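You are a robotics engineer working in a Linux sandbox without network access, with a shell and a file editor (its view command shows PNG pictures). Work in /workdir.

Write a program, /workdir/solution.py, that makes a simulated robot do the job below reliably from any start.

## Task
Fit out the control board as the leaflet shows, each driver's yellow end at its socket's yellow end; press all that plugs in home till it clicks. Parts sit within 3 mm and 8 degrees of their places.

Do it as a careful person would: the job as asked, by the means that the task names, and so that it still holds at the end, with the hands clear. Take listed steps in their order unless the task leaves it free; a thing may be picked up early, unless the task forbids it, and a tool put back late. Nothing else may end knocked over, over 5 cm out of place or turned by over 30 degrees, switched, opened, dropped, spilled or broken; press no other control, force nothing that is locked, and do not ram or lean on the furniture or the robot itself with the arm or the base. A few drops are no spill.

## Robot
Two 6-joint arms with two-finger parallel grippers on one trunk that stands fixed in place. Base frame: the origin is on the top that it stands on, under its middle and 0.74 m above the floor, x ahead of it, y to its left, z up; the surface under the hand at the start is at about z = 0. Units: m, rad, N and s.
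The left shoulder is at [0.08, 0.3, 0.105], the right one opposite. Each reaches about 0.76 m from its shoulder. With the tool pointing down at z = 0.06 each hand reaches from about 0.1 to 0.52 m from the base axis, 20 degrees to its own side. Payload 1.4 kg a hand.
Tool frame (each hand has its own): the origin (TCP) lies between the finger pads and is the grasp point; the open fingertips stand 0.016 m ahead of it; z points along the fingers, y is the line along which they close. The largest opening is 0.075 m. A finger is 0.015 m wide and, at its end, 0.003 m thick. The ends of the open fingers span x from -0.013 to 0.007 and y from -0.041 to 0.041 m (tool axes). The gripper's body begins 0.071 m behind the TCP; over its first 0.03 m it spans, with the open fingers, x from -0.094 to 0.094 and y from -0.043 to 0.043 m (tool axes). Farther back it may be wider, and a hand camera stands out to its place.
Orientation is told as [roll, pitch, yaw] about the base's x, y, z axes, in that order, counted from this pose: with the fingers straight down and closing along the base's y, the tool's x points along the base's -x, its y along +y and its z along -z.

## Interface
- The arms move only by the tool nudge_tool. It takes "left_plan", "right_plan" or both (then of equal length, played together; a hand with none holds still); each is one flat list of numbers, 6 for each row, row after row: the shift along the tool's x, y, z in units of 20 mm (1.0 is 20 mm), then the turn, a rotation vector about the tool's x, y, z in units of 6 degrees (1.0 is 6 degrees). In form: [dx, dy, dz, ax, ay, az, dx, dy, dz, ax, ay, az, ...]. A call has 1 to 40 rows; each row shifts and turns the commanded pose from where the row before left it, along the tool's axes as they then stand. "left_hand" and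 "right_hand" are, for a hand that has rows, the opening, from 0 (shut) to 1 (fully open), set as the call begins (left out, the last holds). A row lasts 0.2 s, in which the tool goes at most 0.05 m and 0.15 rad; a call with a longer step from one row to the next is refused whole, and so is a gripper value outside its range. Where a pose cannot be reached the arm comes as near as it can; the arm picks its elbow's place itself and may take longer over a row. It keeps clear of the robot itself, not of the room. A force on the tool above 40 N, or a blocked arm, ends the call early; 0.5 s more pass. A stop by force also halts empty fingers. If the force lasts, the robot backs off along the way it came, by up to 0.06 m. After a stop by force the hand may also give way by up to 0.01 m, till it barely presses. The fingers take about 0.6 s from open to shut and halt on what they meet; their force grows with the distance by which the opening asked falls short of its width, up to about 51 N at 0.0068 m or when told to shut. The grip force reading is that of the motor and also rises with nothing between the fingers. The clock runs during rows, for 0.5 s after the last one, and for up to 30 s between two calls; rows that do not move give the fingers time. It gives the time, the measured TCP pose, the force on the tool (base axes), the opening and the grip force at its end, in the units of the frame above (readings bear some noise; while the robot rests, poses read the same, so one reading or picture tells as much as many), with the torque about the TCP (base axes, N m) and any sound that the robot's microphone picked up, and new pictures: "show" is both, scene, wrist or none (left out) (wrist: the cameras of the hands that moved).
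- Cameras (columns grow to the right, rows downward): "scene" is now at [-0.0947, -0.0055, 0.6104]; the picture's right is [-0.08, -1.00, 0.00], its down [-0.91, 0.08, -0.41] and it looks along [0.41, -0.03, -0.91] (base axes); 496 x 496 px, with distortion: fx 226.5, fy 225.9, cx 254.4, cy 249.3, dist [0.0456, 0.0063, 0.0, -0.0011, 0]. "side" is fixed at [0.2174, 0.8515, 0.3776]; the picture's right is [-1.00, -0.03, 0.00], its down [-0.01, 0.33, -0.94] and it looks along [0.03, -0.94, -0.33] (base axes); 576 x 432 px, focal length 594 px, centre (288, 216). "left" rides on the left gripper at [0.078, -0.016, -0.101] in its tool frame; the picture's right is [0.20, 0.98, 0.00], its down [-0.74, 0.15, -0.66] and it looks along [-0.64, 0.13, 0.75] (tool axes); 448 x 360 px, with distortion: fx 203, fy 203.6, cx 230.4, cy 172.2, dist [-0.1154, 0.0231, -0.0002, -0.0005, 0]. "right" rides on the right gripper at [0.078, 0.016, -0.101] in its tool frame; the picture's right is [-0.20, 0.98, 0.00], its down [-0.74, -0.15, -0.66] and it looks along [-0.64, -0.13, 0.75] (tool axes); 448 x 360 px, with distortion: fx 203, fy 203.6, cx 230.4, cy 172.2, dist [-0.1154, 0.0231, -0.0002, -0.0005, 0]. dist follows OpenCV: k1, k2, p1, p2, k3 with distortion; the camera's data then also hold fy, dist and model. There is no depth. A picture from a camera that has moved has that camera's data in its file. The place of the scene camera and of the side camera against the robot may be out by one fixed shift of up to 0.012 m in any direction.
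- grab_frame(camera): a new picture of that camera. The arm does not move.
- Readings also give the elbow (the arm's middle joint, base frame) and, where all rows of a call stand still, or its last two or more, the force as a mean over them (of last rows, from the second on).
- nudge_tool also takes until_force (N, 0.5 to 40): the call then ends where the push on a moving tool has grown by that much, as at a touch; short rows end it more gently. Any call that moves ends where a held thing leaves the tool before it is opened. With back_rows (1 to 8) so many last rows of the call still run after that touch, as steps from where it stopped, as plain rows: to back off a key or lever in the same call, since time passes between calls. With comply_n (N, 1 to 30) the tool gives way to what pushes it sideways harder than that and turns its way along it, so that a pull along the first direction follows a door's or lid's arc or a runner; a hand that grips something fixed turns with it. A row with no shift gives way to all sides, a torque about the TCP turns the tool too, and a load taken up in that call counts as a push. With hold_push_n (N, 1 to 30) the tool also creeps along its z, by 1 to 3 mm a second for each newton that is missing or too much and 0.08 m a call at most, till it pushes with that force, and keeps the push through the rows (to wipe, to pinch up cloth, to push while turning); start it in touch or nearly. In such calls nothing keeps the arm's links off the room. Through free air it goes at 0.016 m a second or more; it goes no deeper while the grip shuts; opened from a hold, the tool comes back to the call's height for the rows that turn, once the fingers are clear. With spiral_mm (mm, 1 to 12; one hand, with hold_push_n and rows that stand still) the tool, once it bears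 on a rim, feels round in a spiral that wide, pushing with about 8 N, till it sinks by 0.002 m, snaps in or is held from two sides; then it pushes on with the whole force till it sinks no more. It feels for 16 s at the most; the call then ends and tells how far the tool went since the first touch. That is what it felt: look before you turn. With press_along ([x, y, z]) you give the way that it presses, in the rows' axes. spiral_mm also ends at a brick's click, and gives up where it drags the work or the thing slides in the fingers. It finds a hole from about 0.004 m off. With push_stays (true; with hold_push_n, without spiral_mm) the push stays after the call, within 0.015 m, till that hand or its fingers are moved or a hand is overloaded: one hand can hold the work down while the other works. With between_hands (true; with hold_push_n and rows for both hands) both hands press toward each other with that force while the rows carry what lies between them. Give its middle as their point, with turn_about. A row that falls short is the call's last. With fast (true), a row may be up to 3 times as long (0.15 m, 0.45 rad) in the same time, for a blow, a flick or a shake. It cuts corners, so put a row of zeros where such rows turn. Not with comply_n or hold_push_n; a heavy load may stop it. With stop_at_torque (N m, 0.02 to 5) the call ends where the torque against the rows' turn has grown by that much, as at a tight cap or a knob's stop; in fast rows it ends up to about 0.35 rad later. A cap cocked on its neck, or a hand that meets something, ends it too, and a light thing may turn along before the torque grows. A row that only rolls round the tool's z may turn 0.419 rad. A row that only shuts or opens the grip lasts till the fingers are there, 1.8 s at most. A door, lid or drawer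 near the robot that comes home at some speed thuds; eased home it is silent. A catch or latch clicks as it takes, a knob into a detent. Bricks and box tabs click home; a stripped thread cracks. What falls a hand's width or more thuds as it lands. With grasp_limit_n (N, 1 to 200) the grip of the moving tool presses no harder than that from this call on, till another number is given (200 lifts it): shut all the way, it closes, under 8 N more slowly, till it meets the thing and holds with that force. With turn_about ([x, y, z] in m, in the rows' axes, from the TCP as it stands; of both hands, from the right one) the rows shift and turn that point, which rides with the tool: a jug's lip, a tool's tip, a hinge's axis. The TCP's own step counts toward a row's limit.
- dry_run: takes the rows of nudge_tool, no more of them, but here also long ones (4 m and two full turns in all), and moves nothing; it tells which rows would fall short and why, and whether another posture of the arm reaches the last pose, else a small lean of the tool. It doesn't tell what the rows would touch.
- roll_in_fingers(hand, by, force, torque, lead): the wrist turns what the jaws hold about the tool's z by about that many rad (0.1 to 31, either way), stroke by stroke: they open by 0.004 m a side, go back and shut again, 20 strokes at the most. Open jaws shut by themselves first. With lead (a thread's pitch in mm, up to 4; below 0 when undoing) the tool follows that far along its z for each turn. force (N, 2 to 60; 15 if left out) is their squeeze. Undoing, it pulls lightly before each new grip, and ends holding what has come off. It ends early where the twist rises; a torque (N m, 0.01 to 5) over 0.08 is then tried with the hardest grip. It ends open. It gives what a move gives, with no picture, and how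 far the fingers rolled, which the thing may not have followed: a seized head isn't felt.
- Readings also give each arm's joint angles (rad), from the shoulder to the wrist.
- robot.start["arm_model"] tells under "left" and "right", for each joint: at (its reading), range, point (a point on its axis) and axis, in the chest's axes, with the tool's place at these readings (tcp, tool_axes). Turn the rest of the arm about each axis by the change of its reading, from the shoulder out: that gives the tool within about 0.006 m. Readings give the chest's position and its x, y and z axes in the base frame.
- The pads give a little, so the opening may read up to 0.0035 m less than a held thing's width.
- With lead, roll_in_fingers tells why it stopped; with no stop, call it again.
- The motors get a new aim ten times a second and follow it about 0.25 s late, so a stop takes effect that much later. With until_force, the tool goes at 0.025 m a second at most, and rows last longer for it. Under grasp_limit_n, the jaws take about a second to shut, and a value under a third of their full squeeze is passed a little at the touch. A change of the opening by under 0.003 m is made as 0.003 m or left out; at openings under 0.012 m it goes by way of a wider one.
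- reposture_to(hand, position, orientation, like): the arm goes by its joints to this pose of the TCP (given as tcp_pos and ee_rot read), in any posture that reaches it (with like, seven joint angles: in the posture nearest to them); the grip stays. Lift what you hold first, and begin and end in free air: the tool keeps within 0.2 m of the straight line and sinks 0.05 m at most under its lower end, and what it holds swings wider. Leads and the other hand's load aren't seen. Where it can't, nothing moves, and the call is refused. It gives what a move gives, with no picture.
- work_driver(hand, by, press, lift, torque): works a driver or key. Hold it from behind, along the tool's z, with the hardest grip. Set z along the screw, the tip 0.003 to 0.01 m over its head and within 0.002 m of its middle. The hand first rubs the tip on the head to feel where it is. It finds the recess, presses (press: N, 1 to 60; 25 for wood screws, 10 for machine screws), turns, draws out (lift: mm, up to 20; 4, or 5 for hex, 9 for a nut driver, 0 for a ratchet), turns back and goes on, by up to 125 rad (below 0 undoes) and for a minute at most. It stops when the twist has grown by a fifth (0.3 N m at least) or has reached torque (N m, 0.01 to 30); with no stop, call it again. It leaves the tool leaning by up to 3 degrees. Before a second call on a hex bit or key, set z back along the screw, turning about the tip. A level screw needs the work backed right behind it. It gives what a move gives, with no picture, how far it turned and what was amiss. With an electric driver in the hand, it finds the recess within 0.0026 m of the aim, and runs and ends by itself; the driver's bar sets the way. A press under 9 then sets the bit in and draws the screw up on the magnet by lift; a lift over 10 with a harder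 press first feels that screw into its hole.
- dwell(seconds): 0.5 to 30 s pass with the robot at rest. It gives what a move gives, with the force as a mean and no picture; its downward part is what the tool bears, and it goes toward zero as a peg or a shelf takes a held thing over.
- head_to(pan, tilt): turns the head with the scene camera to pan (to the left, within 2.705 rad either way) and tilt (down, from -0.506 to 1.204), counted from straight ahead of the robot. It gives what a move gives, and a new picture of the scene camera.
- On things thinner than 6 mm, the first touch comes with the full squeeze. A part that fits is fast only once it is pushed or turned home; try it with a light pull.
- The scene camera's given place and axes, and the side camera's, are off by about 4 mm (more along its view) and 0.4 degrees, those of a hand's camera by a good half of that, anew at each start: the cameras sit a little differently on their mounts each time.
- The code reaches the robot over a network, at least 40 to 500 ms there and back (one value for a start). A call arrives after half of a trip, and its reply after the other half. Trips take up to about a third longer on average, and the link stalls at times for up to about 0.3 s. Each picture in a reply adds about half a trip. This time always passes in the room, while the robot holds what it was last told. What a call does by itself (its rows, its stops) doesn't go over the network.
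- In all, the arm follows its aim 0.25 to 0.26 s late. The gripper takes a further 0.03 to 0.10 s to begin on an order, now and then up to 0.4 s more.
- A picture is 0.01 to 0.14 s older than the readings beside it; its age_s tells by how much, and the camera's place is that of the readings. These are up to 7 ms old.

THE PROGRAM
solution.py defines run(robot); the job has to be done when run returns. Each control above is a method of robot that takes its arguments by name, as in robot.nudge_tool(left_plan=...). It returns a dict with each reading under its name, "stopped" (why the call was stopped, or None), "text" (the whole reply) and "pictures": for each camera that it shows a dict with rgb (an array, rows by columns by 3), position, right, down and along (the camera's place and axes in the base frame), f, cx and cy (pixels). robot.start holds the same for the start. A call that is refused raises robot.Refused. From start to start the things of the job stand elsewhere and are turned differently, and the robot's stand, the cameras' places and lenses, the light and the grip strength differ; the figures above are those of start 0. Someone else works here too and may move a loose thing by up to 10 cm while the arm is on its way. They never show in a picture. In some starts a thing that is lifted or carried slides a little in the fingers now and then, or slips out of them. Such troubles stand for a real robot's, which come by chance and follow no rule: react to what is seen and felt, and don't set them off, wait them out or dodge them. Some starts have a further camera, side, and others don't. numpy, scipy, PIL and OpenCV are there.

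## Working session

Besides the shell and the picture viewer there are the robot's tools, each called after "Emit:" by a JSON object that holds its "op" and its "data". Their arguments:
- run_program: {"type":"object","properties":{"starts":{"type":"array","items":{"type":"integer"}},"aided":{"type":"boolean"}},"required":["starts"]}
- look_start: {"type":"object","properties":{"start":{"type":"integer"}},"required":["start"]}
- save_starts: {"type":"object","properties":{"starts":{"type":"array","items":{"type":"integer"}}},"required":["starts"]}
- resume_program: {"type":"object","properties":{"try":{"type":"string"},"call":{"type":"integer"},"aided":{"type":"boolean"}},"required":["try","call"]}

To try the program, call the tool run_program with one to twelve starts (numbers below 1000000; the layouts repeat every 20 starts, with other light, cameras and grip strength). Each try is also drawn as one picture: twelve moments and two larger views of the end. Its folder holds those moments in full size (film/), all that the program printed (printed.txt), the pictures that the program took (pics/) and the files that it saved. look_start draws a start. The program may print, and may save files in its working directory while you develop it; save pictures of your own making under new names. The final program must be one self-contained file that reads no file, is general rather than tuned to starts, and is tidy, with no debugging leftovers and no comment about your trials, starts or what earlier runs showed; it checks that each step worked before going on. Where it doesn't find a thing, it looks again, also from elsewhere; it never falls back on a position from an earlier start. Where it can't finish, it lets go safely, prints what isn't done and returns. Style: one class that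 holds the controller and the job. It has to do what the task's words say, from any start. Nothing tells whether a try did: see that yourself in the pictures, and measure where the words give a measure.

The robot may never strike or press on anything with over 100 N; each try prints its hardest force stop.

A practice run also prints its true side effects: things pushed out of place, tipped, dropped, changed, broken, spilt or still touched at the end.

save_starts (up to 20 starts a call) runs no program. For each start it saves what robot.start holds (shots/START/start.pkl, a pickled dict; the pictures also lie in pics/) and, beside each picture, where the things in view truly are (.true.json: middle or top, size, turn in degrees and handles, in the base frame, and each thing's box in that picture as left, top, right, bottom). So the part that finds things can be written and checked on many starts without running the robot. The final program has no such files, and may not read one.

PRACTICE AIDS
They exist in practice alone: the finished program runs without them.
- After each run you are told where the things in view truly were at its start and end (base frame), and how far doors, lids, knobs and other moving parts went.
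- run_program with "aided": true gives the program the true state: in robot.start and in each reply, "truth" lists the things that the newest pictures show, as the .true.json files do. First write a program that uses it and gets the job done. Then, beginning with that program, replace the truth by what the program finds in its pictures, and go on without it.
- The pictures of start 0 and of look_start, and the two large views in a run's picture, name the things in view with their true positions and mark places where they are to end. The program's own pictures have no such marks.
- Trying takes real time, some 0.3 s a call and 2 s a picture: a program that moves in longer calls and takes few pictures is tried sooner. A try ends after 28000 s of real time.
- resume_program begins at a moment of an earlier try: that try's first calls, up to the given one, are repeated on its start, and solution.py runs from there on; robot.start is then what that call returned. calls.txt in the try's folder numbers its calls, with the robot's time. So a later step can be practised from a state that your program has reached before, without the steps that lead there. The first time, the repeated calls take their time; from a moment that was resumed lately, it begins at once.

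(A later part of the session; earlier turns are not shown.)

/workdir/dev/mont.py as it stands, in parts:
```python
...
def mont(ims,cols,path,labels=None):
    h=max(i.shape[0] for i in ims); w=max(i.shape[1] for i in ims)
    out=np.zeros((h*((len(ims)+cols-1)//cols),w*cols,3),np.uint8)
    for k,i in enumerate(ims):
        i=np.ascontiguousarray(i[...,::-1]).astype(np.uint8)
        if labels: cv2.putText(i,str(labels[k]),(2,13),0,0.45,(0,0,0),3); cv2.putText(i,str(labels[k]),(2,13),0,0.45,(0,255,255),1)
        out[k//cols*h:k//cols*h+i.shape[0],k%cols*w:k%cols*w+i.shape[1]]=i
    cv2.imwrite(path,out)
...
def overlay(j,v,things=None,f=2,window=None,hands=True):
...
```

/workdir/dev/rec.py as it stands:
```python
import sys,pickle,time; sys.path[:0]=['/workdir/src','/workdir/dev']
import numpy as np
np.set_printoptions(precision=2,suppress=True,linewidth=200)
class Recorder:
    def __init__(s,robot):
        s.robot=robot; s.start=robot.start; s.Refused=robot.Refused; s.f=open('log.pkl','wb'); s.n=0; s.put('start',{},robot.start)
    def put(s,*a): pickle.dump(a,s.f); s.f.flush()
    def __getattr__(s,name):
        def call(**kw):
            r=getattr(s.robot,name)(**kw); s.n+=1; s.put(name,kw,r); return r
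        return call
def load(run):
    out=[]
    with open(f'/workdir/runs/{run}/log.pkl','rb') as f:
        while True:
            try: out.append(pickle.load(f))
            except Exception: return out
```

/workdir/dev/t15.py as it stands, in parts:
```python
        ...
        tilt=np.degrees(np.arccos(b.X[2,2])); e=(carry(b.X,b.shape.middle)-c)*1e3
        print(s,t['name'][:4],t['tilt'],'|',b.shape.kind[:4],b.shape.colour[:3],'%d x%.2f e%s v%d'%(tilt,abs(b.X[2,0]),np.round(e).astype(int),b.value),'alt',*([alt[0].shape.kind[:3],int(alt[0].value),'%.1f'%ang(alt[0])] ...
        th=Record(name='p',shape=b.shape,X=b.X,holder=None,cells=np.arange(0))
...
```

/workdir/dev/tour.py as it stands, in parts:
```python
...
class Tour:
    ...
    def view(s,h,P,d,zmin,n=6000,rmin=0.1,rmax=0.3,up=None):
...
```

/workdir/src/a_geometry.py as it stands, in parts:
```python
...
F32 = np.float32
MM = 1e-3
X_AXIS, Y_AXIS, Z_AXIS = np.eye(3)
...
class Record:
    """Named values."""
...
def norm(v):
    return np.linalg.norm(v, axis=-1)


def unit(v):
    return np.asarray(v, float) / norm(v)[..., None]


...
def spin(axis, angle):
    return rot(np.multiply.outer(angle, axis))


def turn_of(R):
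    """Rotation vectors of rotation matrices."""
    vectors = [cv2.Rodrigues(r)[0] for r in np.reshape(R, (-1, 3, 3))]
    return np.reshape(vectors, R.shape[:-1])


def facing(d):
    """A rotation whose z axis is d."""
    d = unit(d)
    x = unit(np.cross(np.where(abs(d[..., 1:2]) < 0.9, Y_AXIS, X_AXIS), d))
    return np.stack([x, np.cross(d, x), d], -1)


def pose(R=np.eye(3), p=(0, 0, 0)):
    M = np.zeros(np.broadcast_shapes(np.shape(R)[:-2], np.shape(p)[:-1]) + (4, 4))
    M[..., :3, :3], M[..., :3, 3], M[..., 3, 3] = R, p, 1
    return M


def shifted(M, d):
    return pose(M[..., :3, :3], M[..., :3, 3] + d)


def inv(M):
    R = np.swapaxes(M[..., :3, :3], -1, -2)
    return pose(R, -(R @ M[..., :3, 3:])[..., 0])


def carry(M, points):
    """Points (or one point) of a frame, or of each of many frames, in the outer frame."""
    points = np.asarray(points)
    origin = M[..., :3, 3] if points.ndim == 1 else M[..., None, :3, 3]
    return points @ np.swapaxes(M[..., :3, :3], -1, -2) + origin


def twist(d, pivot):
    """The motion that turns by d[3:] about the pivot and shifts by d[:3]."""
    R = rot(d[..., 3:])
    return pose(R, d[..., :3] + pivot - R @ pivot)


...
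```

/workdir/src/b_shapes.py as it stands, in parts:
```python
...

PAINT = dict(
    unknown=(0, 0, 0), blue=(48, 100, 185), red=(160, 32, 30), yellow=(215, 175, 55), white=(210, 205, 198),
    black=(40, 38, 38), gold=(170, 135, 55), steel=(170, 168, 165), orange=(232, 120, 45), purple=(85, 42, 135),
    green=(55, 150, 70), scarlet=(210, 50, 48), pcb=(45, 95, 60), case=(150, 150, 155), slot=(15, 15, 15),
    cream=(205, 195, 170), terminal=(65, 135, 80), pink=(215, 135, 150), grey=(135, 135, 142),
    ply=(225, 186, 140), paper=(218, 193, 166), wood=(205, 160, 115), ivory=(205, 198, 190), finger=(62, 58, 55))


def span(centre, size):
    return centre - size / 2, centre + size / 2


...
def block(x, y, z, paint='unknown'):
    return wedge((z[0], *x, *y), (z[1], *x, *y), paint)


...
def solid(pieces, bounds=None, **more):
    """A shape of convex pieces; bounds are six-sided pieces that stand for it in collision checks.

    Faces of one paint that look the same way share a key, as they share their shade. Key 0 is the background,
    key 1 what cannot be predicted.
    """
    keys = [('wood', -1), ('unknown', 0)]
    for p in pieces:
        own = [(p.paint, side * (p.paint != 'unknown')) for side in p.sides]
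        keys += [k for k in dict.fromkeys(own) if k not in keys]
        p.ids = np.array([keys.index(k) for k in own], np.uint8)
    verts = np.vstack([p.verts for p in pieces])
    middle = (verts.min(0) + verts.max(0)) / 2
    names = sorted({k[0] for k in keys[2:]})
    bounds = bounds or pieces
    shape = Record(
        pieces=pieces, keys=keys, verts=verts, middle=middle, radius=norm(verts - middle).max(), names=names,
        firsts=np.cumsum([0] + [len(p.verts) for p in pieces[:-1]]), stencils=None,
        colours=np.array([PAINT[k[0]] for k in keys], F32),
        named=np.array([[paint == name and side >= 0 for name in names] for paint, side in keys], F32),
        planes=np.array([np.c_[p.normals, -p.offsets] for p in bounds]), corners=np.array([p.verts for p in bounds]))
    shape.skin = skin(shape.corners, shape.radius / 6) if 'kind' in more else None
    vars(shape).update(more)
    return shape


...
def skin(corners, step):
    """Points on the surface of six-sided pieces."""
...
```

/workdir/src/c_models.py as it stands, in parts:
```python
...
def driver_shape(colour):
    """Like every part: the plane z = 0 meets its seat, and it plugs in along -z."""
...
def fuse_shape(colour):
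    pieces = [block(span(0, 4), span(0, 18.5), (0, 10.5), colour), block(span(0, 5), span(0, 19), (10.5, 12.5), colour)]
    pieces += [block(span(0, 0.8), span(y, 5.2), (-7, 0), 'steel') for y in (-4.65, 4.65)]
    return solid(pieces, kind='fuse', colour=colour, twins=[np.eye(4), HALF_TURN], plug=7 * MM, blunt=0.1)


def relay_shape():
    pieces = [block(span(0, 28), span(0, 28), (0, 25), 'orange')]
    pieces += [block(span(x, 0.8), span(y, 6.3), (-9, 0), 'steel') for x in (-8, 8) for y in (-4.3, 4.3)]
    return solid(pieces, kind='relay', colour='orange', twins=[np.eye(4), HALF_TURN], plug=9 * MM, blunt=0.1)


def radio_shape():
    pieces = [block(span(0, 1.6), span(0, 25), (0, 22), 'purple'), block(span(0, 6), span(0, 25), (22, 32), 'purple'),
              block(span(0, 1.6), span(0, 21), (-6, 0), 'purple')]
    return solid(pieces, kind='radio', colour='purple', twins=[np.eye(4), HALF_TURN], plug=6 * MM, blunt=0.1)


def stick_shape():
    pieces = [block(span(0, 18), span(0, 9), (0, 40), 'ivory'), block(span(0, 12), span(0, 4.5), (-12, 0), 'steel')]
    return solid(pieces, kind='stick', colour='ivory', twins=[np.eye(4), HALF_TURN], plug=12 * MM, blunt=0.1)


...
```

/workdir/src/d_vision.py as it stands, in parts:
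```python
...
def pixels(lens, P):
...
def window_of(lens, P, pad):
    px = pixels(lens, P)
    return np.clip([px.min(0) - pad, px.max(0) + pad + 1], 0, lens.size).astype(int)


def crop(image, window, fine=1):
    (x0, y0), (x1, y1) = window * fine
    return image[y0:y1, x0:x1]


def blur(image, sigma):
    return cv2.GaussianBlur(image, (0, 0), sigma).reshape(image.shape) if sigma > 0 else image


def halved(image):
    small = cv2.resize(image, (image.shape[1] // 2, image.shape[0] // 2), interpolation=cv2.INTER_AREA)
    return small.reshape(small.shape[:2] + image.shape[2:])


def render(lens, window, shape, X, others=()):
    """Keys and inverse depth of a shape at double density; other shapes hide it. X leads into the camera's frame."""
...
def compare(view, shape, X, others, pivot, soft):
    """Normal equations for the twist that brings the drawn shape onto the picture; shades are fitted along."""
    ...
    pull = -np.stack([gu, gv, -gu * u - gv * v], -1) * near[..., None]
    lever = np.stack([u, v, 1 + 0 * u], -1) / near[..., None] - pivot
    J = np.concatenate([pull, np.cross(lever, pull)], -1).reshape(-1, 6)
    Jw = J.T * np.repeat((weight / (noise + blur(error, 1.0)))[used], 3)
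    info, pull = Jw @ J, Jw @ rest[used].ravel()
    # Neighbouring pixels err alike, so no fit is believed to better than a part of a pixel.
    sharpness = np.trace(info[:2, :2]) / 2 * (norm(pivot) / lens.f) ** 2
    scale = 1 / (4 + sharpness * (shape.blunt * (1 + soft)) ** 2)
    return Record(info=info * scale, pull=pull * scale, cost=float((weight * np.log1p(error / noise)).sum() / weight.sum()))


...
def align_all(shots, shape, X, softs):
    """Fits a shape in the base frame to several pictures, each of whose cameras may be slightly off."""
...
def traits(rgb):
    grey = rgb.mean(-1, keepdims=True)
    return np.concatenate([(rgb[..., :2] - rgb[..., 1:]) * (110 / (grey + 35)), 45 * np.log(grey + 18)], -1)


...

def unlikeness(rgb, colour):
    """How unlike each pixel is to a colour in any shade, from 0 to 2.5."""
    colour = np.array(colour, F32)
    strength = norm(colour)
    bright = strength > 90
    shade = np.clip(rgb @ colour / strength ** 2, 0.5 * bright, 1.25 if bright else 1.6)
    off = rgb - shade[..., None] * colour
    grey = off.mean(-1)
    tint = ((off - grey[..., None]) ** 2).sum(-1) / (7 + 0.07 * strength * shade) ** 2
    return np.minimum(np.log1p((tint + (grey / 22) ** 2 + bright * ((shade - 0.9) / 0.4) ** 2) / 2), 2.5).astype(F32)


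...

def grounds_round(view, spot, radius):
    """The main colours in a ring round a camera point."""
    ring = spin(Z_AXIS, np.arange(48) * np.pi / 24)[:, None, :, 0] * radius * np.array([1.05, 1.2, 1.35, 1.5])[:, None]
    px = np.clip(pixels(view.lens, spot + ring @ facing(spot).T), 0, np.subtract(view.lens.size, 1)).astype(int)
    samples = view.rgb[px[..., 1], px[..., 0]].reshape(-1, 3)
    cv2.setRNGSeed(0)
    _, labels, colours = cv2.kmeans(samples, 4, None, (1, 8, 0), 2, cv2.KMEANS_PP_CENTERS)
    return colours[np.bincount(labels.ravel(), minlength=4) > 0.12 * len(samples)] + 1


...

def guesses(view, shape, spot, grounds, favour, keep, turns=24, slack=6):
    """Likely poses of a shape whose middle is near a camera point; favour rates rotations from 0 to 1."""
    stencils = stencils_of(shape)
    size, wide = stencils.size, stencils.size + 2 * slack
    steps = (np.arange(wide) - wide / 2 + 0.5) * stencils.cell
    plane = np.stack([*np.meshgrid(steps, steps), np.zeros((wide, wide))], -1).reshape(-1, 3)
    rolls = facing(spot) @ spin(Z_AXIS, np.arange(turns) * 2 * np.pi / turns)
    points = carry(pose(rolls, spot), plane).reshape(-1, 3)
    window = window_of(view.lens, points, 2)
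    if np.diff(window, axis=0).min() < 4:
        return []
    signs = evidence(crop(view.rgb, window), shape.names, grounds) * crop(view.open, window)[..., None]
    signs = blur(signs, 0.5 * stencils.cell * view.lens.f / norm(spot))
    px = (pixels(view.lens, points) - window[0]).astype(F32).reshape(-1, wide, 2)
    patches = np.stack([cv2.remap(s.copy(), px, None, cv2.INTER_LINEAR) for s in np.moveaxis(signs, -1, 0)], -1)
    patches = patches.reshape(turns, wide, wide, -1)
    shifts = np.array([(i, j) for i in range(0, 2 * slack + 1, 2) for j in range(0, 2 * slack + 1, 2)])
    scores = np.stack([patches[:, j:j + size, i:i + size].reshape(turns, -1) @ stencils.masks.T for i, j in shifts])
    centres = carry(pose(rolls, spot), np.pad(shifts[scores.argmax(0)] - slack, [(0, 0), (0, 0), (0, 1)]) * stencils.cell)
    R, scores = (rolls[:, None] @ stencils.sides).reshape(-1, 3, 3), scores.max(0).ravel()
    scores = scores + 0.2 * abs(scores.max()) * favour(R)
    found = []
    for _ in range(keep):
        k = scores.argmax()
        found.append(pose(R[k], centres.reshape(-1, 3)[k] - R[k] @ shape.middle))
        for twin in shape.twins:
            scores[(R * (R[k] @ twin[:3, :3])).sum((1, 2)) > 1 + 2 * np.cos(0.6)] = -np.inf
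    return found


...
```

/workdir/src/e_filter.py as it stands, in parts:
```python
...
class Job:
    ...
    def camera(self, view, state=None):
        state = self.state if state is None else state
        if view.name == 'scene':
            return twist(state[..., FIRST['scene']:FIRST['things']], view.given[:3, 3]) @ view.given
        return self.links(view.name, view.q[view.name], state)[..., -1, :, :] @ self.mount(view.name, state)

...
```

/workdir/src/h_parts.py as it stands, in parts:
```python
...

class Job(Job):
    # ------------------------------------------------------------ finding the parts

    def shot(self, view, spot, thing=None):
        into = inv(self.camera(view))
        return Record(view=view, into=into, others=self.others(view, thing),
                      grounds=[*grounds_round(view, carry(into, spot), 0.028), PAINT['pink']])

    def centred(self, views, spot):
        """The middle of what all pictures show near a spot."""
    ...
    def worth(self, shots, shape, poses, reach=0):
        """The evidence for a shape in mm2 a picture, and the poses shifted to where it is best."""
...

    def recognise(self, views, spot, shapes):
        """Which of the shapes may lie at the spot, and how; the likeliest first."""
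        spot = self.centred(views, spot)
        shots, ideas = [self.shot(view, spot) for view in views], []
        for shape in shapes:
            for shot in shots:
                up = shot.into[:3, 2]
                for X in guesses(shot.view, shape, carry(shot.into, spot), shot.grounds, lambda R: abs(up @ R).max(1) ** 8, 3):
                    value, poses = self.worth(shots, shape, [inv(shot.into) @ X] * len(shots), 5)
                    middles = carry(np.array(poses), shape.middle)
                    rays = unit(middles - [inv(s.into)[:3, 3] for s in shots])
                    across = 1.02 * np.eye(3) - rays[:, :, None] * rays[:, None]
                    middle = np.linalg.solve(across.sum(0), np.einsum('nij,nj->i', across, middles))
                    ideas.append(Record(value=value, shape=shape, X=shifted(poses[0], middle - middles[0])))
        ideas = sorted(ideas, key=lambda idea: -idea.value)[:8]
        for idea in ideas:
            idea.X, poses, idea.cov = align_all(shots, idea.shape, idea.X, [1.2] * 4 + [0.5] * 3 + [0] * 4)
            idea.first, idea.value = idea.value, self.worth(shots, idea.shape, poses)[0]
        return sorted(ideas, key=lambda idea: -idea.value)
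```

View /workdir/v/a.png

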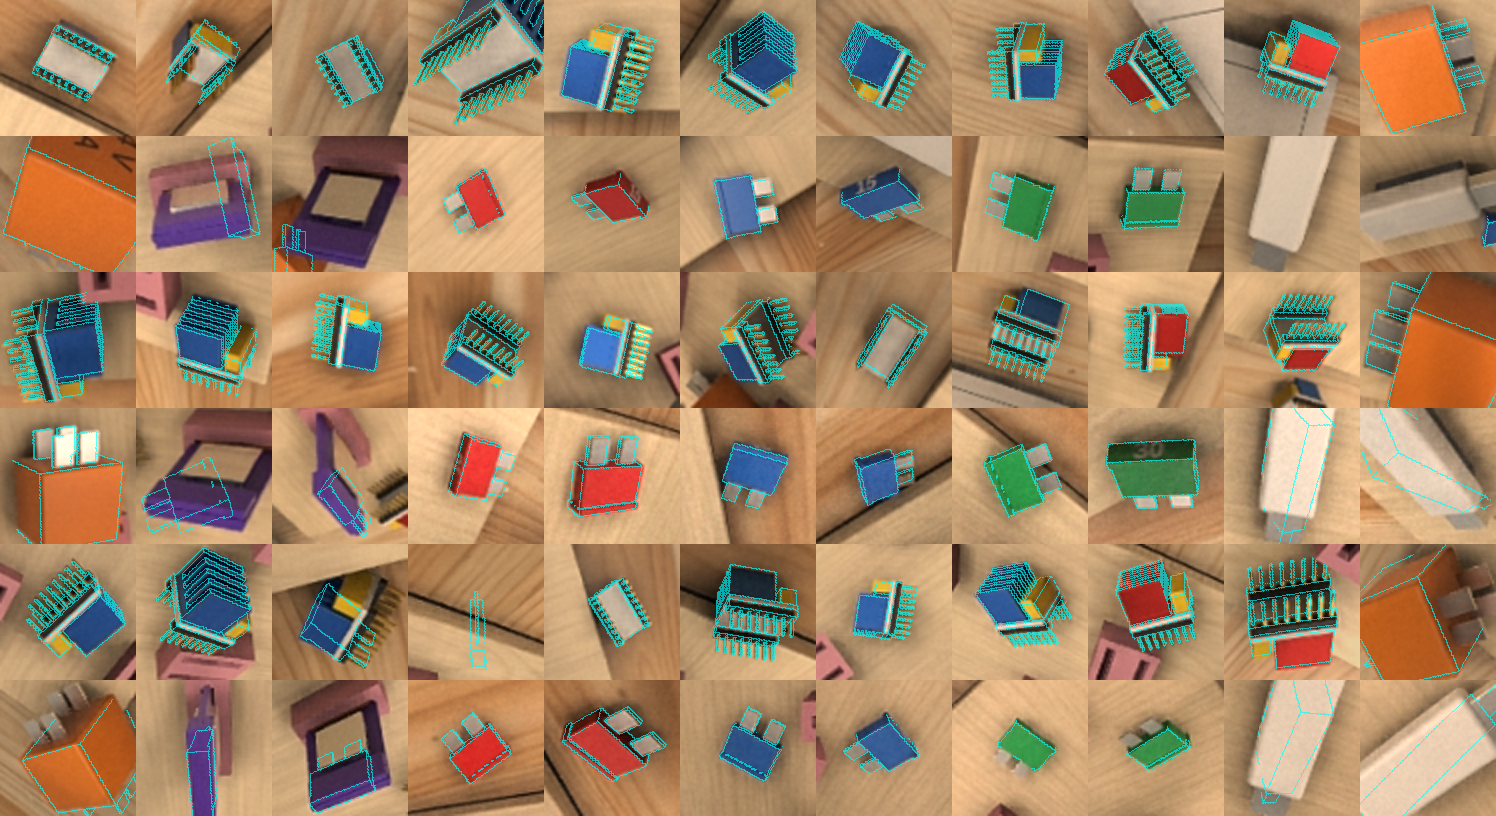

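```bash
cd /workdir; python3 - <<'E'
p='src/c_models.py'; s=open(p).read()
s=s.replace("""              block(span(0, 1.6), span(0, 21), (-6, 0), 'purple')]
    return solid(pieces, kind='radio',""","""              block(span(0, 1.6), span(0, 21), (-6, 0), 'purple')]
    shield = block(span(0, 3), span(0, 16), (4, 20), 'shield')
    return solid(pieces + [shield], pieces, kind='radio',""")
open(p,'w').write(s)
p='src/b_shapes.py'; s=open(p).read()
s=s.replace("finger=(62, 58, 55))","finger=(62, 58, 55),\n    shield=(180, 150, 120))")
open(p,'w').write(s)
E
cat > dev/t16.py <<'E'
# true poses for all recorded parts
from rec import *
from mont import *
from h_parts import *
cv2.setNumThreads(1)
S=dict(axis=[driver_shape('blue')],extr=[driver_shape('red')],blad=[fuse_shape('scarlet'),fuse_shape('blue'),fuse_shape('green')],radi=[radio_shape()],memo=[stick_shape()]); S['bed ']=[relay_shape()]
ims=[]
for s in map(int,sys.argv[2:]):
    j,items=pickle.load(open(f'/tmp/p11_{s}.pkl','rb')); j.__class__=Job; out=[]
    for t,views in items:
        nm=t['name'][:4]
        if nm=='fan ': continue
        c=np.array(t['centre']); shots=[j.shot(v,c) for v in views]
        if nm in('radi','memo'):
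            sh=S[nm][0]; R=spin(Z_AXIS,np.radians(t['yaw']))@spin(X_AXIS,np.radians(t['tilt'])); X=pose(R,c+[-.001,0,-.002]-R@sh.middle); soft=[2]*4+[1]*4
        else: b=j.recognise(views,c,S[nm])[0]; sh,X=b.shape,b.X; soft=[]
        X,poses,cov=align_all(shots,sh,X,soft+[.5]*3+[0]*6)
        out.append((t,sh,X,poses,shots))
        if nm in('radi','memo'):
          for v,Y in zip(views,poses):
            th=Record(name='p',shape=sh,X=Y,holder=None,cells=np.arange(0))
            px=pixels(v.lens,carry(inv(j.camera(v)),c)).astype(int); w=np.clip([px-45,px+45],0,v.lens.size)
            ims.append(overlay(j,v,[th],2,w))
    pickle.dump(out,open(f'/tmp/q11_{s}.pkl','wb'))
mont(ims,6,sys.argv[1])
E
(python3 dev/t16.py v/a.png 1 5 9 12 & python3 dev/t16.py v/b.png 13 18 19; wait)
```

```text
(no output)
```

View /workdir/v/a.png

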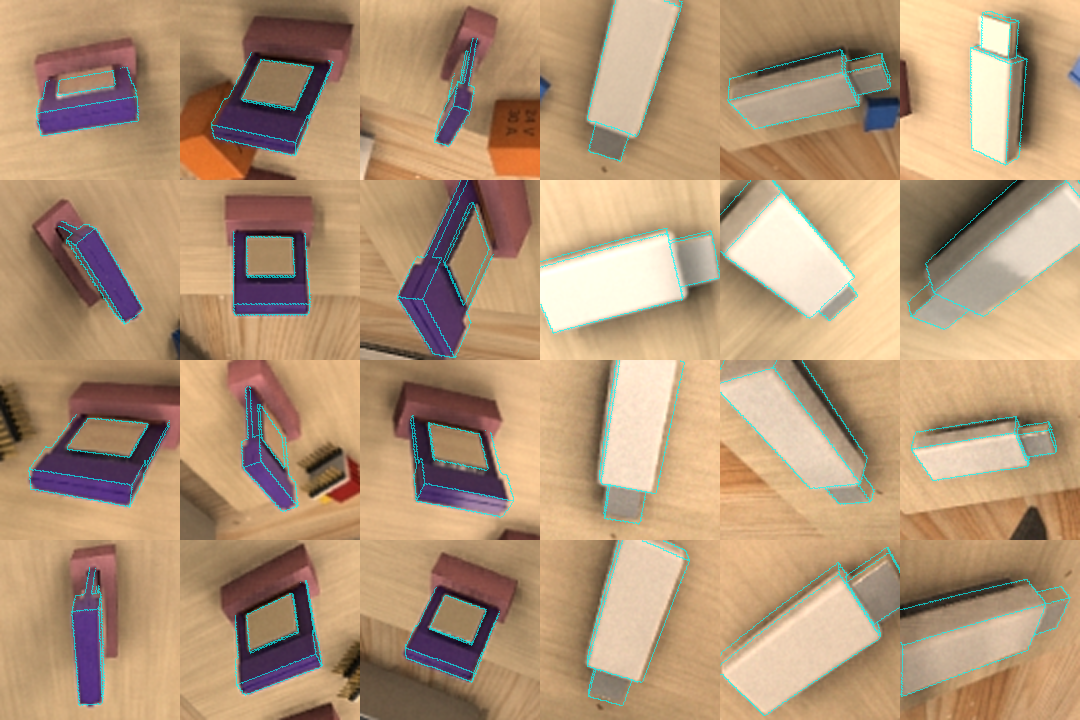

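```bash
cd /workdir; cat > dev/t17.py <<'E'
from rec import *
from mont import *
from h_parts import *
D={}
for s in (1,5,9,12,13,18,19):
    for t,sh,X,poses,shots in pickle.load(open(f'/tmp/q11_{s}.pkl','rb')):
        for Y,so in zip(poses,shots):
            v=so.view; w=window_of(v.lens,carry(so.into@Y,sh.verts),8)
            if np.diff(w,axis=0).min()<8: continue
            f=compare(v,sh,so.into@Y,so.others,carry(so.into@Y,sh.middle),0)
            if not f or f.cost>1.3: continue
            k,_=render(v.lens,w,sh,so.into@Y,so.others); im=crop(v.rgb,w)
            for key in np.unique(k):
                if key==1: continue
                m=blur(halved((k==key).astype(F32)),.6)>(.85 if key else .99)
                px=im[m]
                if len(px): D.setdefault(sh.keys[key][0]+('F' if sh.kind=='fuse' and sh.keys[key][0]=='blue' else ''),[]).append(px[np.random.permutation(len(px))[:max(3,len(px)//10)]])
D={k:np.vstack(v) for k,v in D.items()}; pickle.dump(D,open('/tmp/cols.pkl','wb'))
for k,v in D.items():
    g=v.mean(1); o=np.argsort(g); n=len(g)
    print(k,n,PAINT.get(k),*[np.median(v[o[int(a*n):int(b*n)]],0).astype(int) for a,b in((0,.06),(.1,.3),(.4,.6),(.7,.9),(.95,1))])
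import itertools
ims=[]
for a,b in((0,2),(1,2),(0,1)):
    im=np.zeros((500,500,3),np.uint8)+128
    for k,v in D.items():
        v=v[np.random.permutation(len(v))[:500]]; g=v.mean(1,keepdims=True); T=np.c_[(v[:,:2]-v[:,1:])/(g+20)*130+220,np.log(g+20)*190-580]
        for p,c in zip(T,v): cv2.circle(im,(int(p[a]),499-int(p[b])),1,tuple(float(x) for x in np.clip(c*1.2,0,255)),-1)
    ims.append(im)
mont(ims,3,'v/a.png')
E
python3 dev/t17.py
```

```text
wood 50655 (205, 160, 115) [87 60 44] [143 108  76] [179 141 102] [207 167 122] [243 200 151]
white 1217 (210, 205, 198) [60 49 39] [100  83  66] [171 152 132] [202 181 158] [229 204 179]
black 685 (40, 38, 38) [19 13  4] [32 25 17] [46 38 30] [64 53 41] [92 78 66]
blue 1520 (48, 100, 185) [ 9 19 34] [33 48 69] [ 33  62 109] [ 45  76 130] [ 77 130 211]
yellow 602 (215, 175, 55) [66 50 26] [111  78  22] [147 108  33] [206 157  38] [231 178  59]
gold 16 (170, 135, 55) [-9223372036854775808 -9223372036854775808 -9223372036854775808] [89 55 16] [95 64 26] [108  76  33] [118  80  33]
red 399 (160, 32, 30) [72 12  3] [120  23  18] [148  33  27] [168  40  32] [214  56  46]
orange 6798 (232, 120, 45) [98 48 18] [137  67  27] [186  93  33] [221 112  42] [247 128  53]
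steel 1303 (170, 168, 165) [96 70 54] [130 116  98] [160 143 125] [199 179 160] [328 300 276]
purple 1664 (85, 42, 135) [35 20 37] [57 34 62] [77 46 92] [ 89  55 123] [141 112 118]
shield 535 (180, 150, 120) [125 100  75] [142 113  83] [159 128  92] [166 133  95] [178 141 107]
scarlet 927 (210, 50, 48) [86 23 14] [163  47  41] [196  56  50] [229  65  58] [227 127 113]
blueF 904 None [34 46 67] [ 47  78 128] [ 55  93 153] [ 60 101 166] [ 91 139 220]
green 801 (55, 150, 70) [29 51 21] [ 52 125  63] [ 58 141  71] [ 61 153  78] [115 169 106]
ivory 4716 (205, 198, 190) [95 79 59] [175 153 127] [222 199 175] [253 228 203] [276 256 233]
numpy/_core/fromnumeric.py:3860: RuntimeWarning: Mean of empty slice.
  return _methods._mean(a, axis=axis, dtype=dtype,
numpy/_core/_methods.py:136: RuntimeWarning: invalid value encountered in divide
  ret = um.true_divide(
/workdir/dev/t17.py:21: RuntimeWarning: invalid value encountered in cast
  print(k,n,PAINT.get(k),*[np.median(v[o[int(a*n):int(b*n)]],0).astype(int) for a,b in((0,.06),(.1,.3),(.4,.6),(.7,.9),(.95,1))])
```

View /workdir/v/a.png

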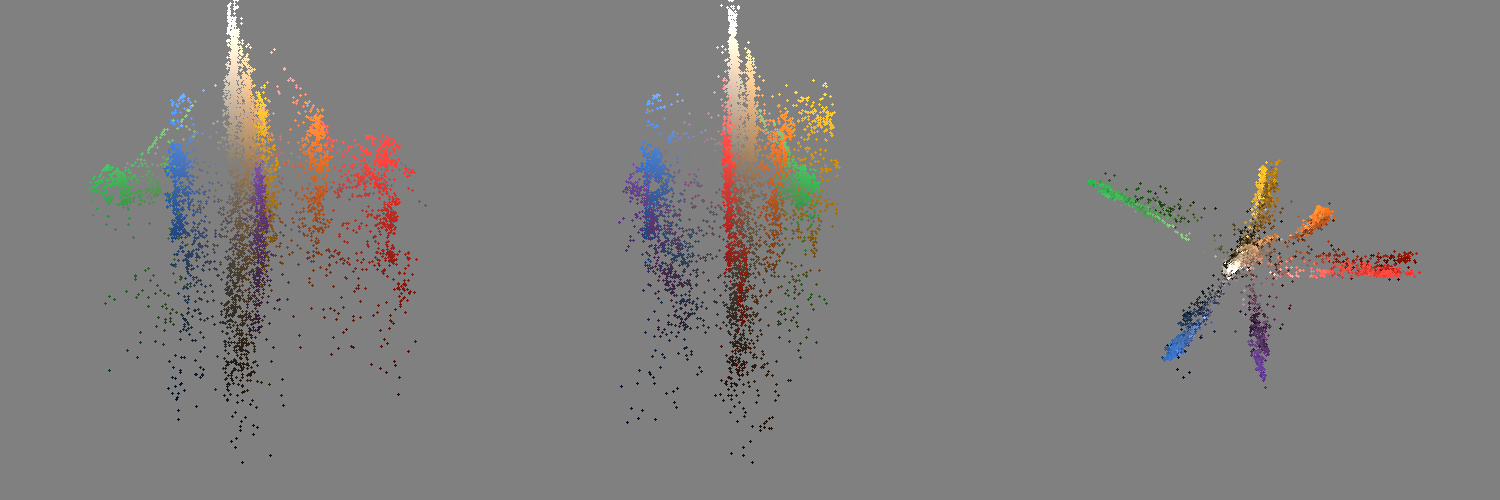

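```bash
cd /workdir; python3 - <<'E'
import sys; sys.path[:0]=['dev']
from rec import *
from h_parts import *
D=pickle.load(open('/tmp/cols.pkl','rb'))
for k,v in D.items():
    T=traits(v); m=np.median(T,0); q=np.percentile(T,[16,84],axis=0); C=np.cov(T[:,:2].T); w,u=np.linalg.eigh(C)
    print(k,m,'sd',(q[1]-q[0])/2,'eig',np.sqrt(w),'paint',traits(np.array(PAINT.get(k,(1,1,1)),F32)))
E
cat dev/tplan.py dev/tleaf.py | head -40
```

```text
wood [ 22.11  24.29 228.02] sd [5.72 2.35 9.76] eig [5.61 7.78] paint [ 25.38  25.38 233.18]
white [ 11.19  11.99 231.06] sd [ 2.82  2.67 17.98] eig [3.75 7.7 ] paint [  2.3    3.22 243.19]
black [ 12.19  13.2  181.12] sd [ 5.7   7.08 13.2 ] eig [ 5.22 10.42] paint [  2.99   0.   181.67]
blue [-26.88 -46.23 200.69] sd [10.45 16.04 11.81] eig [ 5.11 19.61] paint [-39.18 -64.04 218.69]
yellow [ 32.61  65.11 213.7 ] sd [ 5.24 18.37 13.17] eig [ 6.5  23.29] paint [ 24.    72.   230.13]
gold [ 35.41  43.08 198.46] sd [5.81 4.4  5.34] eig [2.91 6.82] paint [ 24.84  56.77 221.73]
red [121.59   7.27 201.3 ] sd [9.37 4.21 9.19] eig [ 3.87 15.14] paint [129.17   2.02 203.48]
orange [ 72.27  42.92 216.67] sd [ 6.6   6.85 10.32] eig [ 2.96 11.68] paint [ 73.63  49.3  225.58]
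steel [ 10.08  10.65 228.83] sd [ 5.24  3.75 11.11] eig [3.46 8.05] paint [  1.09   1.63 235.08]
purple [ 28.35 -41.8  202.63] sd [ 3.82 18.47 11.16] eig [ 4.23 19.35] paint [ 38.66 -83.62 209.57]
shield [ 21.42  23.93 223.91] sd [2.31 2.54 3.37] eig [2.65 3.65] paint [ 17.84  17.84 230.58]
scarlet [109.31   5.88 215.27] sd [21.65  3.3   7.06] eig [ 3.22 22.79] paint [127.85   1.6  215.69]
blueF [-29.43 -46.5  214.9 ] sd [7.73 8.08 5.71] eig [ 2.29 14.02] paint [  0.    0.  132.5]
green [-68.63  59.13 210.85] sd [20.37  9.25  5.27] eig [ 3.24 22.98] paint [-82.5   69.47 211.39]
ivory [ 11.2   11.52 242.06] sd [ 2.59  2.91 10.34] eig [1.28 4.22] paint [  3.31   3.78 241.82]
import sys,time,json; sys.path[:0]=['/workdir/src','/workdir/dev']
from e_filter import *
from mont import *
import pickle
ims=[]
for s in (0,7,16,3,9,12):
    st=pickle.load(open(f'/workdir/shots/{s}/start.pkl','rb')); j=Job(); j.setup(Record(start=st))
    j.balance('scene',st['pictures']['scene'])
    v=j.masked(j.view_of('scene',st['pictures']['scene'])); px,sh=plan_pixels(v,j.camera(v),.019)
    im=cv2.remap(v.rgb,px,None,cv2.INTER_LINEAR)*(.4+.6*sh[...,None])
    ims.append(np.clip(im,0,255).transpose(1,0,2)[::-1,::-1])
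mont(ims,2,'v/a.png')
im=cv2.imread('v/a.png'); cv2.imwrite('v/a.png',zoom(im,1.5))
import sys,time,json; sys.path[:0]=['/workdir/src','/workdir/dev']
from f_motion import *
from mont import *
import pickle
np.set_printoptions(precision=0,suppress=True,linewidth=200); ims=[]
for s in range(20):
    st=pickle.load(open(f'/workdir/shots/{s}/start.pkl','rb')); j=Job(); j.setup(Record(start=st)); j.log=lambda *a:None
    tr=sum([json.load(open(f'/workdir/shots/{s}/pics/000_{c}.true.json'))['things'] for c in ('scene','left','right')],[])
    j.balance('scene',st['pictures']['scene']); v=j.masked(j.view_of('scene',st['pictures']['scene'])); V=[(v,j.camera(v))]
    P=['pcb','black','yellow','case']; f=plan_search(plan_of(V,.043,P,[PAINT['wood'],PAINT['ply'],PAINT['paper']]),j.board.shape,P,np.arange(60)*np.pi/30)
    j.place(j.board,f[0][1],scatter([.01,.01,1e-4],[5e-4,5e-4,.05])); ok=j.sight_large(j.board,v); V=[(j.masked(v),j.camera(v))]
    plan=plan_of(V,0,['paper'],[PAINT['wood'],PAINT['ply']]); plan=np.clip(plan*3,-1,1)
    x=np.arange(PLAN_LOW[0],PLAN_HIGH[0],PLAN_CELL); plan[:,x<j.board.X[0,3]+.06]=0
    ims.append(np.repeat(plan*127+128,3,-1).transpose(1,0,2)[::-1,::-1])
    f=plan_search(np.concatenate([plan,-plan],-1),LEAFLET_FOOT,['paper','wood'],np.radians(np.arange(-20,21,2)))
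    X=f[0][1]@pose(p=[.0965,0,0]); t=[t for t in tr if t['name']=='leaflet']
    print(s,ok,int(f[0][0]),X[:2,3]*1e3,*([(X[:3,3]-t[0]['centre'])[:2]*1e3,round(np.degrees(turn_of(X[:3,:3])[2])-90-t[0]['yaw'])] if t else []))
mont(ims[:9],3,'v/a.png')
```

```bash
cd /workdir; python3 - <<'E'
p='src/b_shapes.py'; s=open(p).read()
old=s[s.index("PAINT = dict("):s.index("def span(")]
new='''PAINT = dict(
    unknown=(0, 0, 0), blue=(42, 80, 138), red=(150, 33, 27), yellow=(185, 140, 36), white=(190, 170, 148),
    black=(46, 39, 32), gold=(135, 98, 40), steel=(168, 152, 134), orange=(200, 99, 36), purple=(80, 46, 104),
    green=(58, 141, 71), scarlet=(196, 56, 50), pcb=(45, 95, 60), case=(150, 150, 155), slot=(15, 15, 15),
    cream=(205, 195, 170), terminal=(65, 135, 80), pink=(195, 118, 122), grey=(130, 120, 110),
    ply=(225, 186, 140), paper=(218, 193, 166), wood=(205, 160, 115), ivory=(218, 196, 172), finger=(62, 58, 55),
    shield=(160, 130, 96))


'''
s=s.replace(old,new); open(p,'w').write(s)
p='src/d_vision.py'; s=open(p).read()
old=s[s.index("def unlikeness("):s.index("def grounds_round(")]
new='''def unlikeness(look, colour, shades):
    """How unlike the traits of each pixel are to a colour, which may be paler or in another shade; from 0 to 2.5."""
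    own = traits(np.array(colour, F32))
    vivid = np.r_[own[:2] - 11, 0]
    spread = np.diag([3.5, 3.5, shades]) ** 2 + np.outer(vivid, vivid) / 20
    off = (look - own) @ np.linalg.cholesky(np.linalg.inv(spread)).astype(F32)
    return np.minimum(1.2 * np.log1p((off * off).sum(-1) / 3), 2.5)


def evidence(rgb, paints, grounds):
    """How much each pixel speaks for each paint rather than for one of the background colours."""
    look = traits(rgb)
    ground = np.min([unlikeness(look, colour, 12) for colour in grounds], 0)
    return np.stack([ground - unlikeness(look, PAINT[paint], 15) for paint in paints], -1)


'''
s=s.replace(old,new); open(p,'w').write(s)
E
sed -i "s/^        print(s,t\['name'\]\[:4\]/        if b.value<250 or norm(e)>6 or abs(tilt-t['tilt'])>5 or (alt and alt[0].value>.9*b.value): print(s,t['name'][:4]/" dev/t15.py
(python3 dev/t15.py v/a.png 1 9 12 > /tmp/o1 & python3 dev/t15.py v/b.png 5 13 18 19 >/tmp/o2; wait); cat /tmp/o1 /tmp/o2
```

```text
1 axis 180 | driv blu 179 x0.01 e[-3  0 -2] v308 alt dri 304 9.0 11.8s
1 bed  90 | rela ora 91 x1.00 e[-1  0 -5] v2316 alt rel 2259 1.6 3.9s
1 radi 0 | radi pur 13 x0.23 e[-1 -1  1] v146 alt fus -25 9.0 6.8s
1 memo 90 | stic ivo 90 x0.07 e[-1 -4 -5] v1099 alt sti 988 1.0 2.9s
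9 axis 180 | driv blu 177 x0.04 e[-2  1 -2] v237 alt dri 181 9.0 10.8s
9 bed  90 | rela ora 90 x1.00 e[-2  2 -3] v2074 alt rel 1965 1.6 3.7s
9 radi 0 | radi pur 8 x0.14 e[-2 -1 -2] v281 alt rad 65 1.3 6.3s
9 blad 87 | fuse gre 86 x1.00 e[-1  0  0] v450 alt fus 409 0.4 13.3s
9 memo 90 | stic ivo 90 x0.03 e[-3  0 -1] v1113 alt sti 1102 1.1 11.1s
12 axis 93 | fuse sca 60 x0.57 e[-11 -13  20] v-89 alt fus -91 9.0 4.5s
12 axis 180 | driv blu 177 x0.04 e[-1  0  1] v234 alt dri 214 9.0 10.4s
12 bed  90 | rela ora 90 x0.01 e[ 5 10 -4] v2101 alt rel 1971 1.7 4.3s
12 memo 90 | stic ivo 85 x0.06 e[ 0 -3 -4] v1057 alt sti 1002 1.0 17.2s
5 axis 180 | driv blu 179 x0.01 e[-2  2 -1] v297 alt dri 272 3.1 12.1s
5 axis 92 | driv blu 91 x0.03 e[-3  0  1] v211 alt dri 161 3.1 20.8s
5 bed  90 | rela ora 90 x1.00 e[-2  2 -4] v2042 alt rel 2036 2.1 4.5s
5 memo 90 | stic ivo 91 x0.89 e[-1 -2 -5] v1020 alt sti 988 1.2 3.1s
13 axis 180 | driv blu 179 x0.00 e[-3  1 -1] v240 alt dri 227 9.0 12.3s
13 axis 93 | radi pur 99 x0.19 e[-10   5  -4] v220 alt dri 212 9.0 6.8s
13 extr 180 | driv red 179 x0.01 e[-3  1  0] v172 alt dri 144 9.0 5.8s
13 bed  103 | rela ora 20 x0.23 e[-1  6 -6] v2002 alt rel 1955 1.6 3.1s
13 blad 87 | fuse sca 88 x1.00 e[ 0 -2 -1] v499 alt fus 450 0.4 15.1s
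13 memo 90 | stic ivo 87 x0.88 e[-1 -2 -3] v1048 alt sti 971 1.1 10.6s
18 axis 180 | driv blu 177 x0.04 e[-1  1 -1] v290 alt dri 273 9.0 10.1s
18 bed  90 | rela ora 90 x1.00 e[-2  2 -3] v1879 alt rel 1839 1.6 4.4s
18 memo 90 | stic ivo 88 x0.04 e[ 0  1 -4] v1116 alt sti 1057 1.0 16.9s
19 axis 93 | driv blu 93 x0.01 e[-4  1 -2] v192 alt dri 149 9.0 2.4s
19 axis 71 | driv blu 71 x0.93 e[-5  0 -3] v449 alt dri 351 1.6 2.6s
19 bed  90 | rela ora 91 x1.00 e[-4 -1 -3] v1771 alt rel 1661 1.6 2.9s
19 radi 0 | radi pur 11 x0.19 e[-3  1 -3] v352 alt fus -45 9.0 2.6s
```

```bash
cd /workdir; python3 - <<'E'
p='src/d_vision.py'; s=open(p).read()
s=s.replace("""    return Record(info=info * scale, pull=pull * scale, cost=float((weight * np.log1p(error / noise)).sum() / weight.sum()))
""","""    misfit, plain = np.log1p(error / noise), np.log1p(((image - blur(image, 1.5 + soft)) ** 2).sum(-1) / 60)
    return Record(info=info * scale, pull=pull * scale, cost=float((weight * misfit).sum() / weight.sum()),
                  edges=float((known * (back < 0.995) * (plain - misfit)).sum()))
""")
open(p,'w').write(s)
p='src/h_parts.py'; s=open(p).read()
old=s[s.index("    def recognise("):]
new='''    def placed(self, shots, shape, X):
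        """An idea of what lies where: a turned shape, shifted onto the pictures."""
        value, poses = self.worth(shots, shape, [X] * len(shots), 5)
        middles = carry(np.array(poses), shape.middle)
        rays = unit(middles - [inv(shot.into)[:3, 3] for shot in shots])
        across = 1.02 * np.eye(3) - rays[:, :, None] * rays[:, None]
        middle = np.linalg.solve(across.sum(0), np.einsum('nij,nj->i', across, middles))
        return Record(value=value, shape=shape, X=shifted(poses[0], middle - middles[0]))

    def refined(self, shots, ideas, softs=(1.2,) * 4 + (0.5,) * 3 + (0,) * 4):
        """Ideas fitted closely and rated by their colours, their edges and how flat they lie; the best first."""
        for idea in ideas:
            idea.X, poses, idea.cov = align_all(shots, idea.shape, idea.X, softs)
            idea.colour, idea.edges = self.worth(shots, idea.shape, poses)[0], 0
            for shot, X in zip(shots, poses):
                middle = carry(shot.into @ X, idea.shape.middle)
                fit = compare(shot.view, idea.shape, shot.into @ X, shot.others, middle, 0)
                idea.edges += fit.edges * middle[2] / shot.view.lens.f / MM if fit else 0
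            idea.value = idea.colour * len(shots) + idea.edges + 40 * abs(idea.X[2, :3]).max() ** 30
        return sorted(ideas, key=lambda idea: -idea.value)

    def recognise(self, views, spot, shapes):
        """What lies at the spot, and by how much that idea beats any other."""
        spot = self.centred(views, spot)
        shots = [self.shot(view, spot) for view in views]
        ideas = [self.placed(shots, shape, inv(shot.into) @ X) for shape in shapes for shot in shots[-2:]
                 for X in guesses(shot.view, shape, carry(shot.into, spot), shot.grounds, shot.into[:3, 2], 3)]
        ideas = self.refined(shots, distinct(ideas)[:5])
        best = ideas[0]
        turned = [self.placed(shots, shape, best.X @ twist(np.r_[0, 0, 0, turn], shape.core))
                  for shape in shapes if shape.kind == best.shape.kind for turn in QUARTER_TURNS]
        ideas = distinct(ideas + self.refined(shots, [idea for idea in distinct(turned) if not alike(idea, best)][:6]))
        best = self.refined(shots, ideas[:1], [0.5] * 3 + [0] * 8)[0]
        best.lead = best.value - max([0] + [idea.value for idea in ideas if not alike(idea, best)])
        best.ideas = ideas
        return best
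'''
s=s.replace(old,new)
s=s.replace('''class Job(Job):''','''def alike(a, b):
    return a.shape is b.shape and any(norm(turn_of((inv(a.X) @ b.X @ twin)[:3, :3])) < 0.5 for twin in a.shape.twins)


def distinct(ideas):
    """The best idea of each sort, the best first."""
    ideas = sorted(ideas, key=lambda idea: -idea.value)
    return [idea for k, idea in enumerate(ideas) if not any(alike(idea, better) for better in ideas[:k])]


class Job(Job):''')
s=s.replace("BEDS = ","""QUARTER_TURNS = turn_of((spin(Z_AXIS, np.arange(4)[:, None] * np.pi / 2) @ facing(np.r_[np.eye(3), -np.eye(3)])).reshape(-1, 3, 3))
BEDS = """)
open(p,'w').write(s)
p='src/d_vision.py'; s=open(p).read()
s=s.replace('''def guesses(view, shape, spot, grounds, favour, keep, turns=24, slack=6):
    """Likely poses of a shape whose middle is near a camera point; favour rates rotations from 0 to 1."""''','''def guesses(view, shape, spot, grounds, up, keep, turns=24, slack=6):
    """Likely poses of a shape whose middle is near a camera point; those that lie flat are favoured."""''')
s=s.replace("0.2 * abs(scores.max()) * favour(R)","0.15 * abs(scores.max()) * abs(up @ R).max(1) ** 8")
open(p,'w').write(s)
p='src/b_shapes.py'; s=open(p).read()
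s=s.replace("    shape.skin = skin(shape.corners, shape.radius / 6) if 'kind' in more else None\n","""    if 'kind' in more:
        shape.skin = skin(shape.corners, shape.radius / 6)
        shape.core = middle - Z_AXIS * verts[:, 2].min() / 2
""")
open(p,'w').write(s)
E
sed -i '1s/^/import os; os.environ["OPENBLAS_NUM_THREADS"]="1"\n/' dev/rec.py
cat > dev/t15.py <<'E'
from rec import *
from mont import *
from h_parts import *
cv2.setNumThreads(1)
shapes=[driver_shape('blue'),driver_shape('red'),fuse_shape('scarlet'),fuse_shape('blue'),fuse_shape('green'),relay_shape(),radio_shape(),stick_shape()]
ims=[]; N=int(sys.argv[2]); tt=[]
for s in map(int,sys.argv[3:]):
    j,items=pickle.load(open(f'/tmp/p11_{s}.pkl','rb')); rng=np.random.default_rng(s); j.__class__=Job
    for t,views in items:
        if t['name']=='fan bridge': continue
        t0=time.process_time(); c=np.array(t['centre'])
        b=j.recognise(views[:N],c+rng.normal(size=3)*.004,shapes); tt.append(time.process_time()-t0)
        alt=[a for a in b.ideas if not alike(a,b)]
        tilt=np.degrees(np.arccos(b.X[2,2])); e=(carry(b.X,b.shape.middle)-c)*1e3
        if b.value>400 and norm(e)<7 and abs(tilt-t['tilt'])<5 and b.lead>100: continue
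        print(s,t['name'][:4],t['tilt'],'|',b.shape.kind[:4],b.shape.colour[:3],'%d x%.2f e%s v%d c%d e%d lead %d'%(tilt,abs(b.X[2,0]),np.round(e).astype(int),b.value,b.colour,b.edges,b.lead),'alt',*([alt[0].shape.kind[:3],alt[0].shape.colour[:3],int(alt[0].colour),int(alt[0].edges)] if alt else []))
        th=Record(name='p',shape=b.shape,X=b.X,holder=None,cells=np.arange(0))
        for v in views[:N]:
            px=pixels(v.lens,carry(inv(j.camera(v)),c)).astype(int); w=np.clip([px-40,px+40],0,v.lens.size)
            ims.append(overlay(j,v,[th],2,w))
print(np.mean(tt)); mont(ims,N*(9//N),sys.argv[1])
E
(python3 dev/t15.py v/a.png 2 1 9 12 > /tmp/o1 & python3 dev/t15.py v/b.png 2 5 13 18 19 >/tmp/o2; wait); cat /tmp/o1 /tmp/o2
```

```text
1 axis 180 | driv blu 178 x0.02 e[-3  0 -2] v1609 c305 e958 lead -3 alt dri red 303 965
1 bed  90 | rela ora 91 x1.00 e[-1  0 -5] v4206 c2316 e-467 lead 60 alt rel ora 2259 -412
1 radi 0 | radi pur 171 x0.15 e[-1  0 -3] v424 c213 e-29 lead 424 alt rad pur 146 -339
9 radi 0 | radi pur 11 x0.20 e[-1  4 -4] v101 c289 e-500 lead 101 alt rad pur 122 -1010
12 axis 93 | fuse gre 132 x0.50 e[-11 -18  23] v-550 c-68 e-414 lead -550 alt fus sca -70 -475
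12 axis 180 | driv blu 177 x0.04 e[-1  0  1] v1849 c234 e1340 lead 35 alt dri red 214 1346
12 bed  90 | rela ora 90 x0.01 e[ 5 10 -4] v3809 c2103 e-436 lead 70 alt rel ora 1944 -189
2.779473725393939
5 axis 180 | driv blu 179 x0.01 e[-2  2 -1] v2122 c297 e1488 lead 60 alt dri red 265 1490
5 radi 0 | radi pur 172 x0.14 e[-1  0  1] v152 c236 e-350 lead 152 alt rad pur 231 -556
13 axis 180 | driv blu 179 x0.00 e[-3  1 -1] v1299 c239 e779 lead 29 alt dri red 226 777
13 axis 93 | driv blu 81 x0.99 e[-2  1 -1] v440 c214 e-15 lead 202 alt rad pur 210 -194
13 extr 180 | driv red 179 x0.01 e[-3  1  0] v1497 c171 e1113 lead 64 alt dri blu 142 1108
13 bed  103 | rela ora 78 x0.23 e[ 3  9 -4] v3648 c2066 e-493 lead 135 alt rel ora 1935 -366
13 memo 90 | stic ivo 89 x0.09 e[ 0  0 -1] v1897 c907 e46 lead -129 alt sti ivo 1048 -70
18 axis 180 | driv blu 178 x0.03 e[-1  1  0] v1302 c280 e702 lead 14 alt dri red 263 721
19 axis 93 | driv blu 93 x0.01 e[-4  1 -2] v391 c191 e-28 lead 89 alt dri red 147 -30
19 radi 0 | radi pur 172 x0.13 e[-3  1 -2] v-3 c293 e-620 lead -3 alt rad pur 352 -827
19 memo 90 | stic ivo 88 x1.00 e[-3 -3 -5] v1362 c1021 e-719 lead -263 alt sti ivo 1215 -818
2.901525804204546
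```

```bash
cd /workdir; python3 -c "
import cv2,numpy as np
a,b=cv2.imread('v/a.png'),cv2.imread('v/b.png'); cv2.imwrite('v/a.png',np.vstack([a,b]))"
```

```text
(no output)
```

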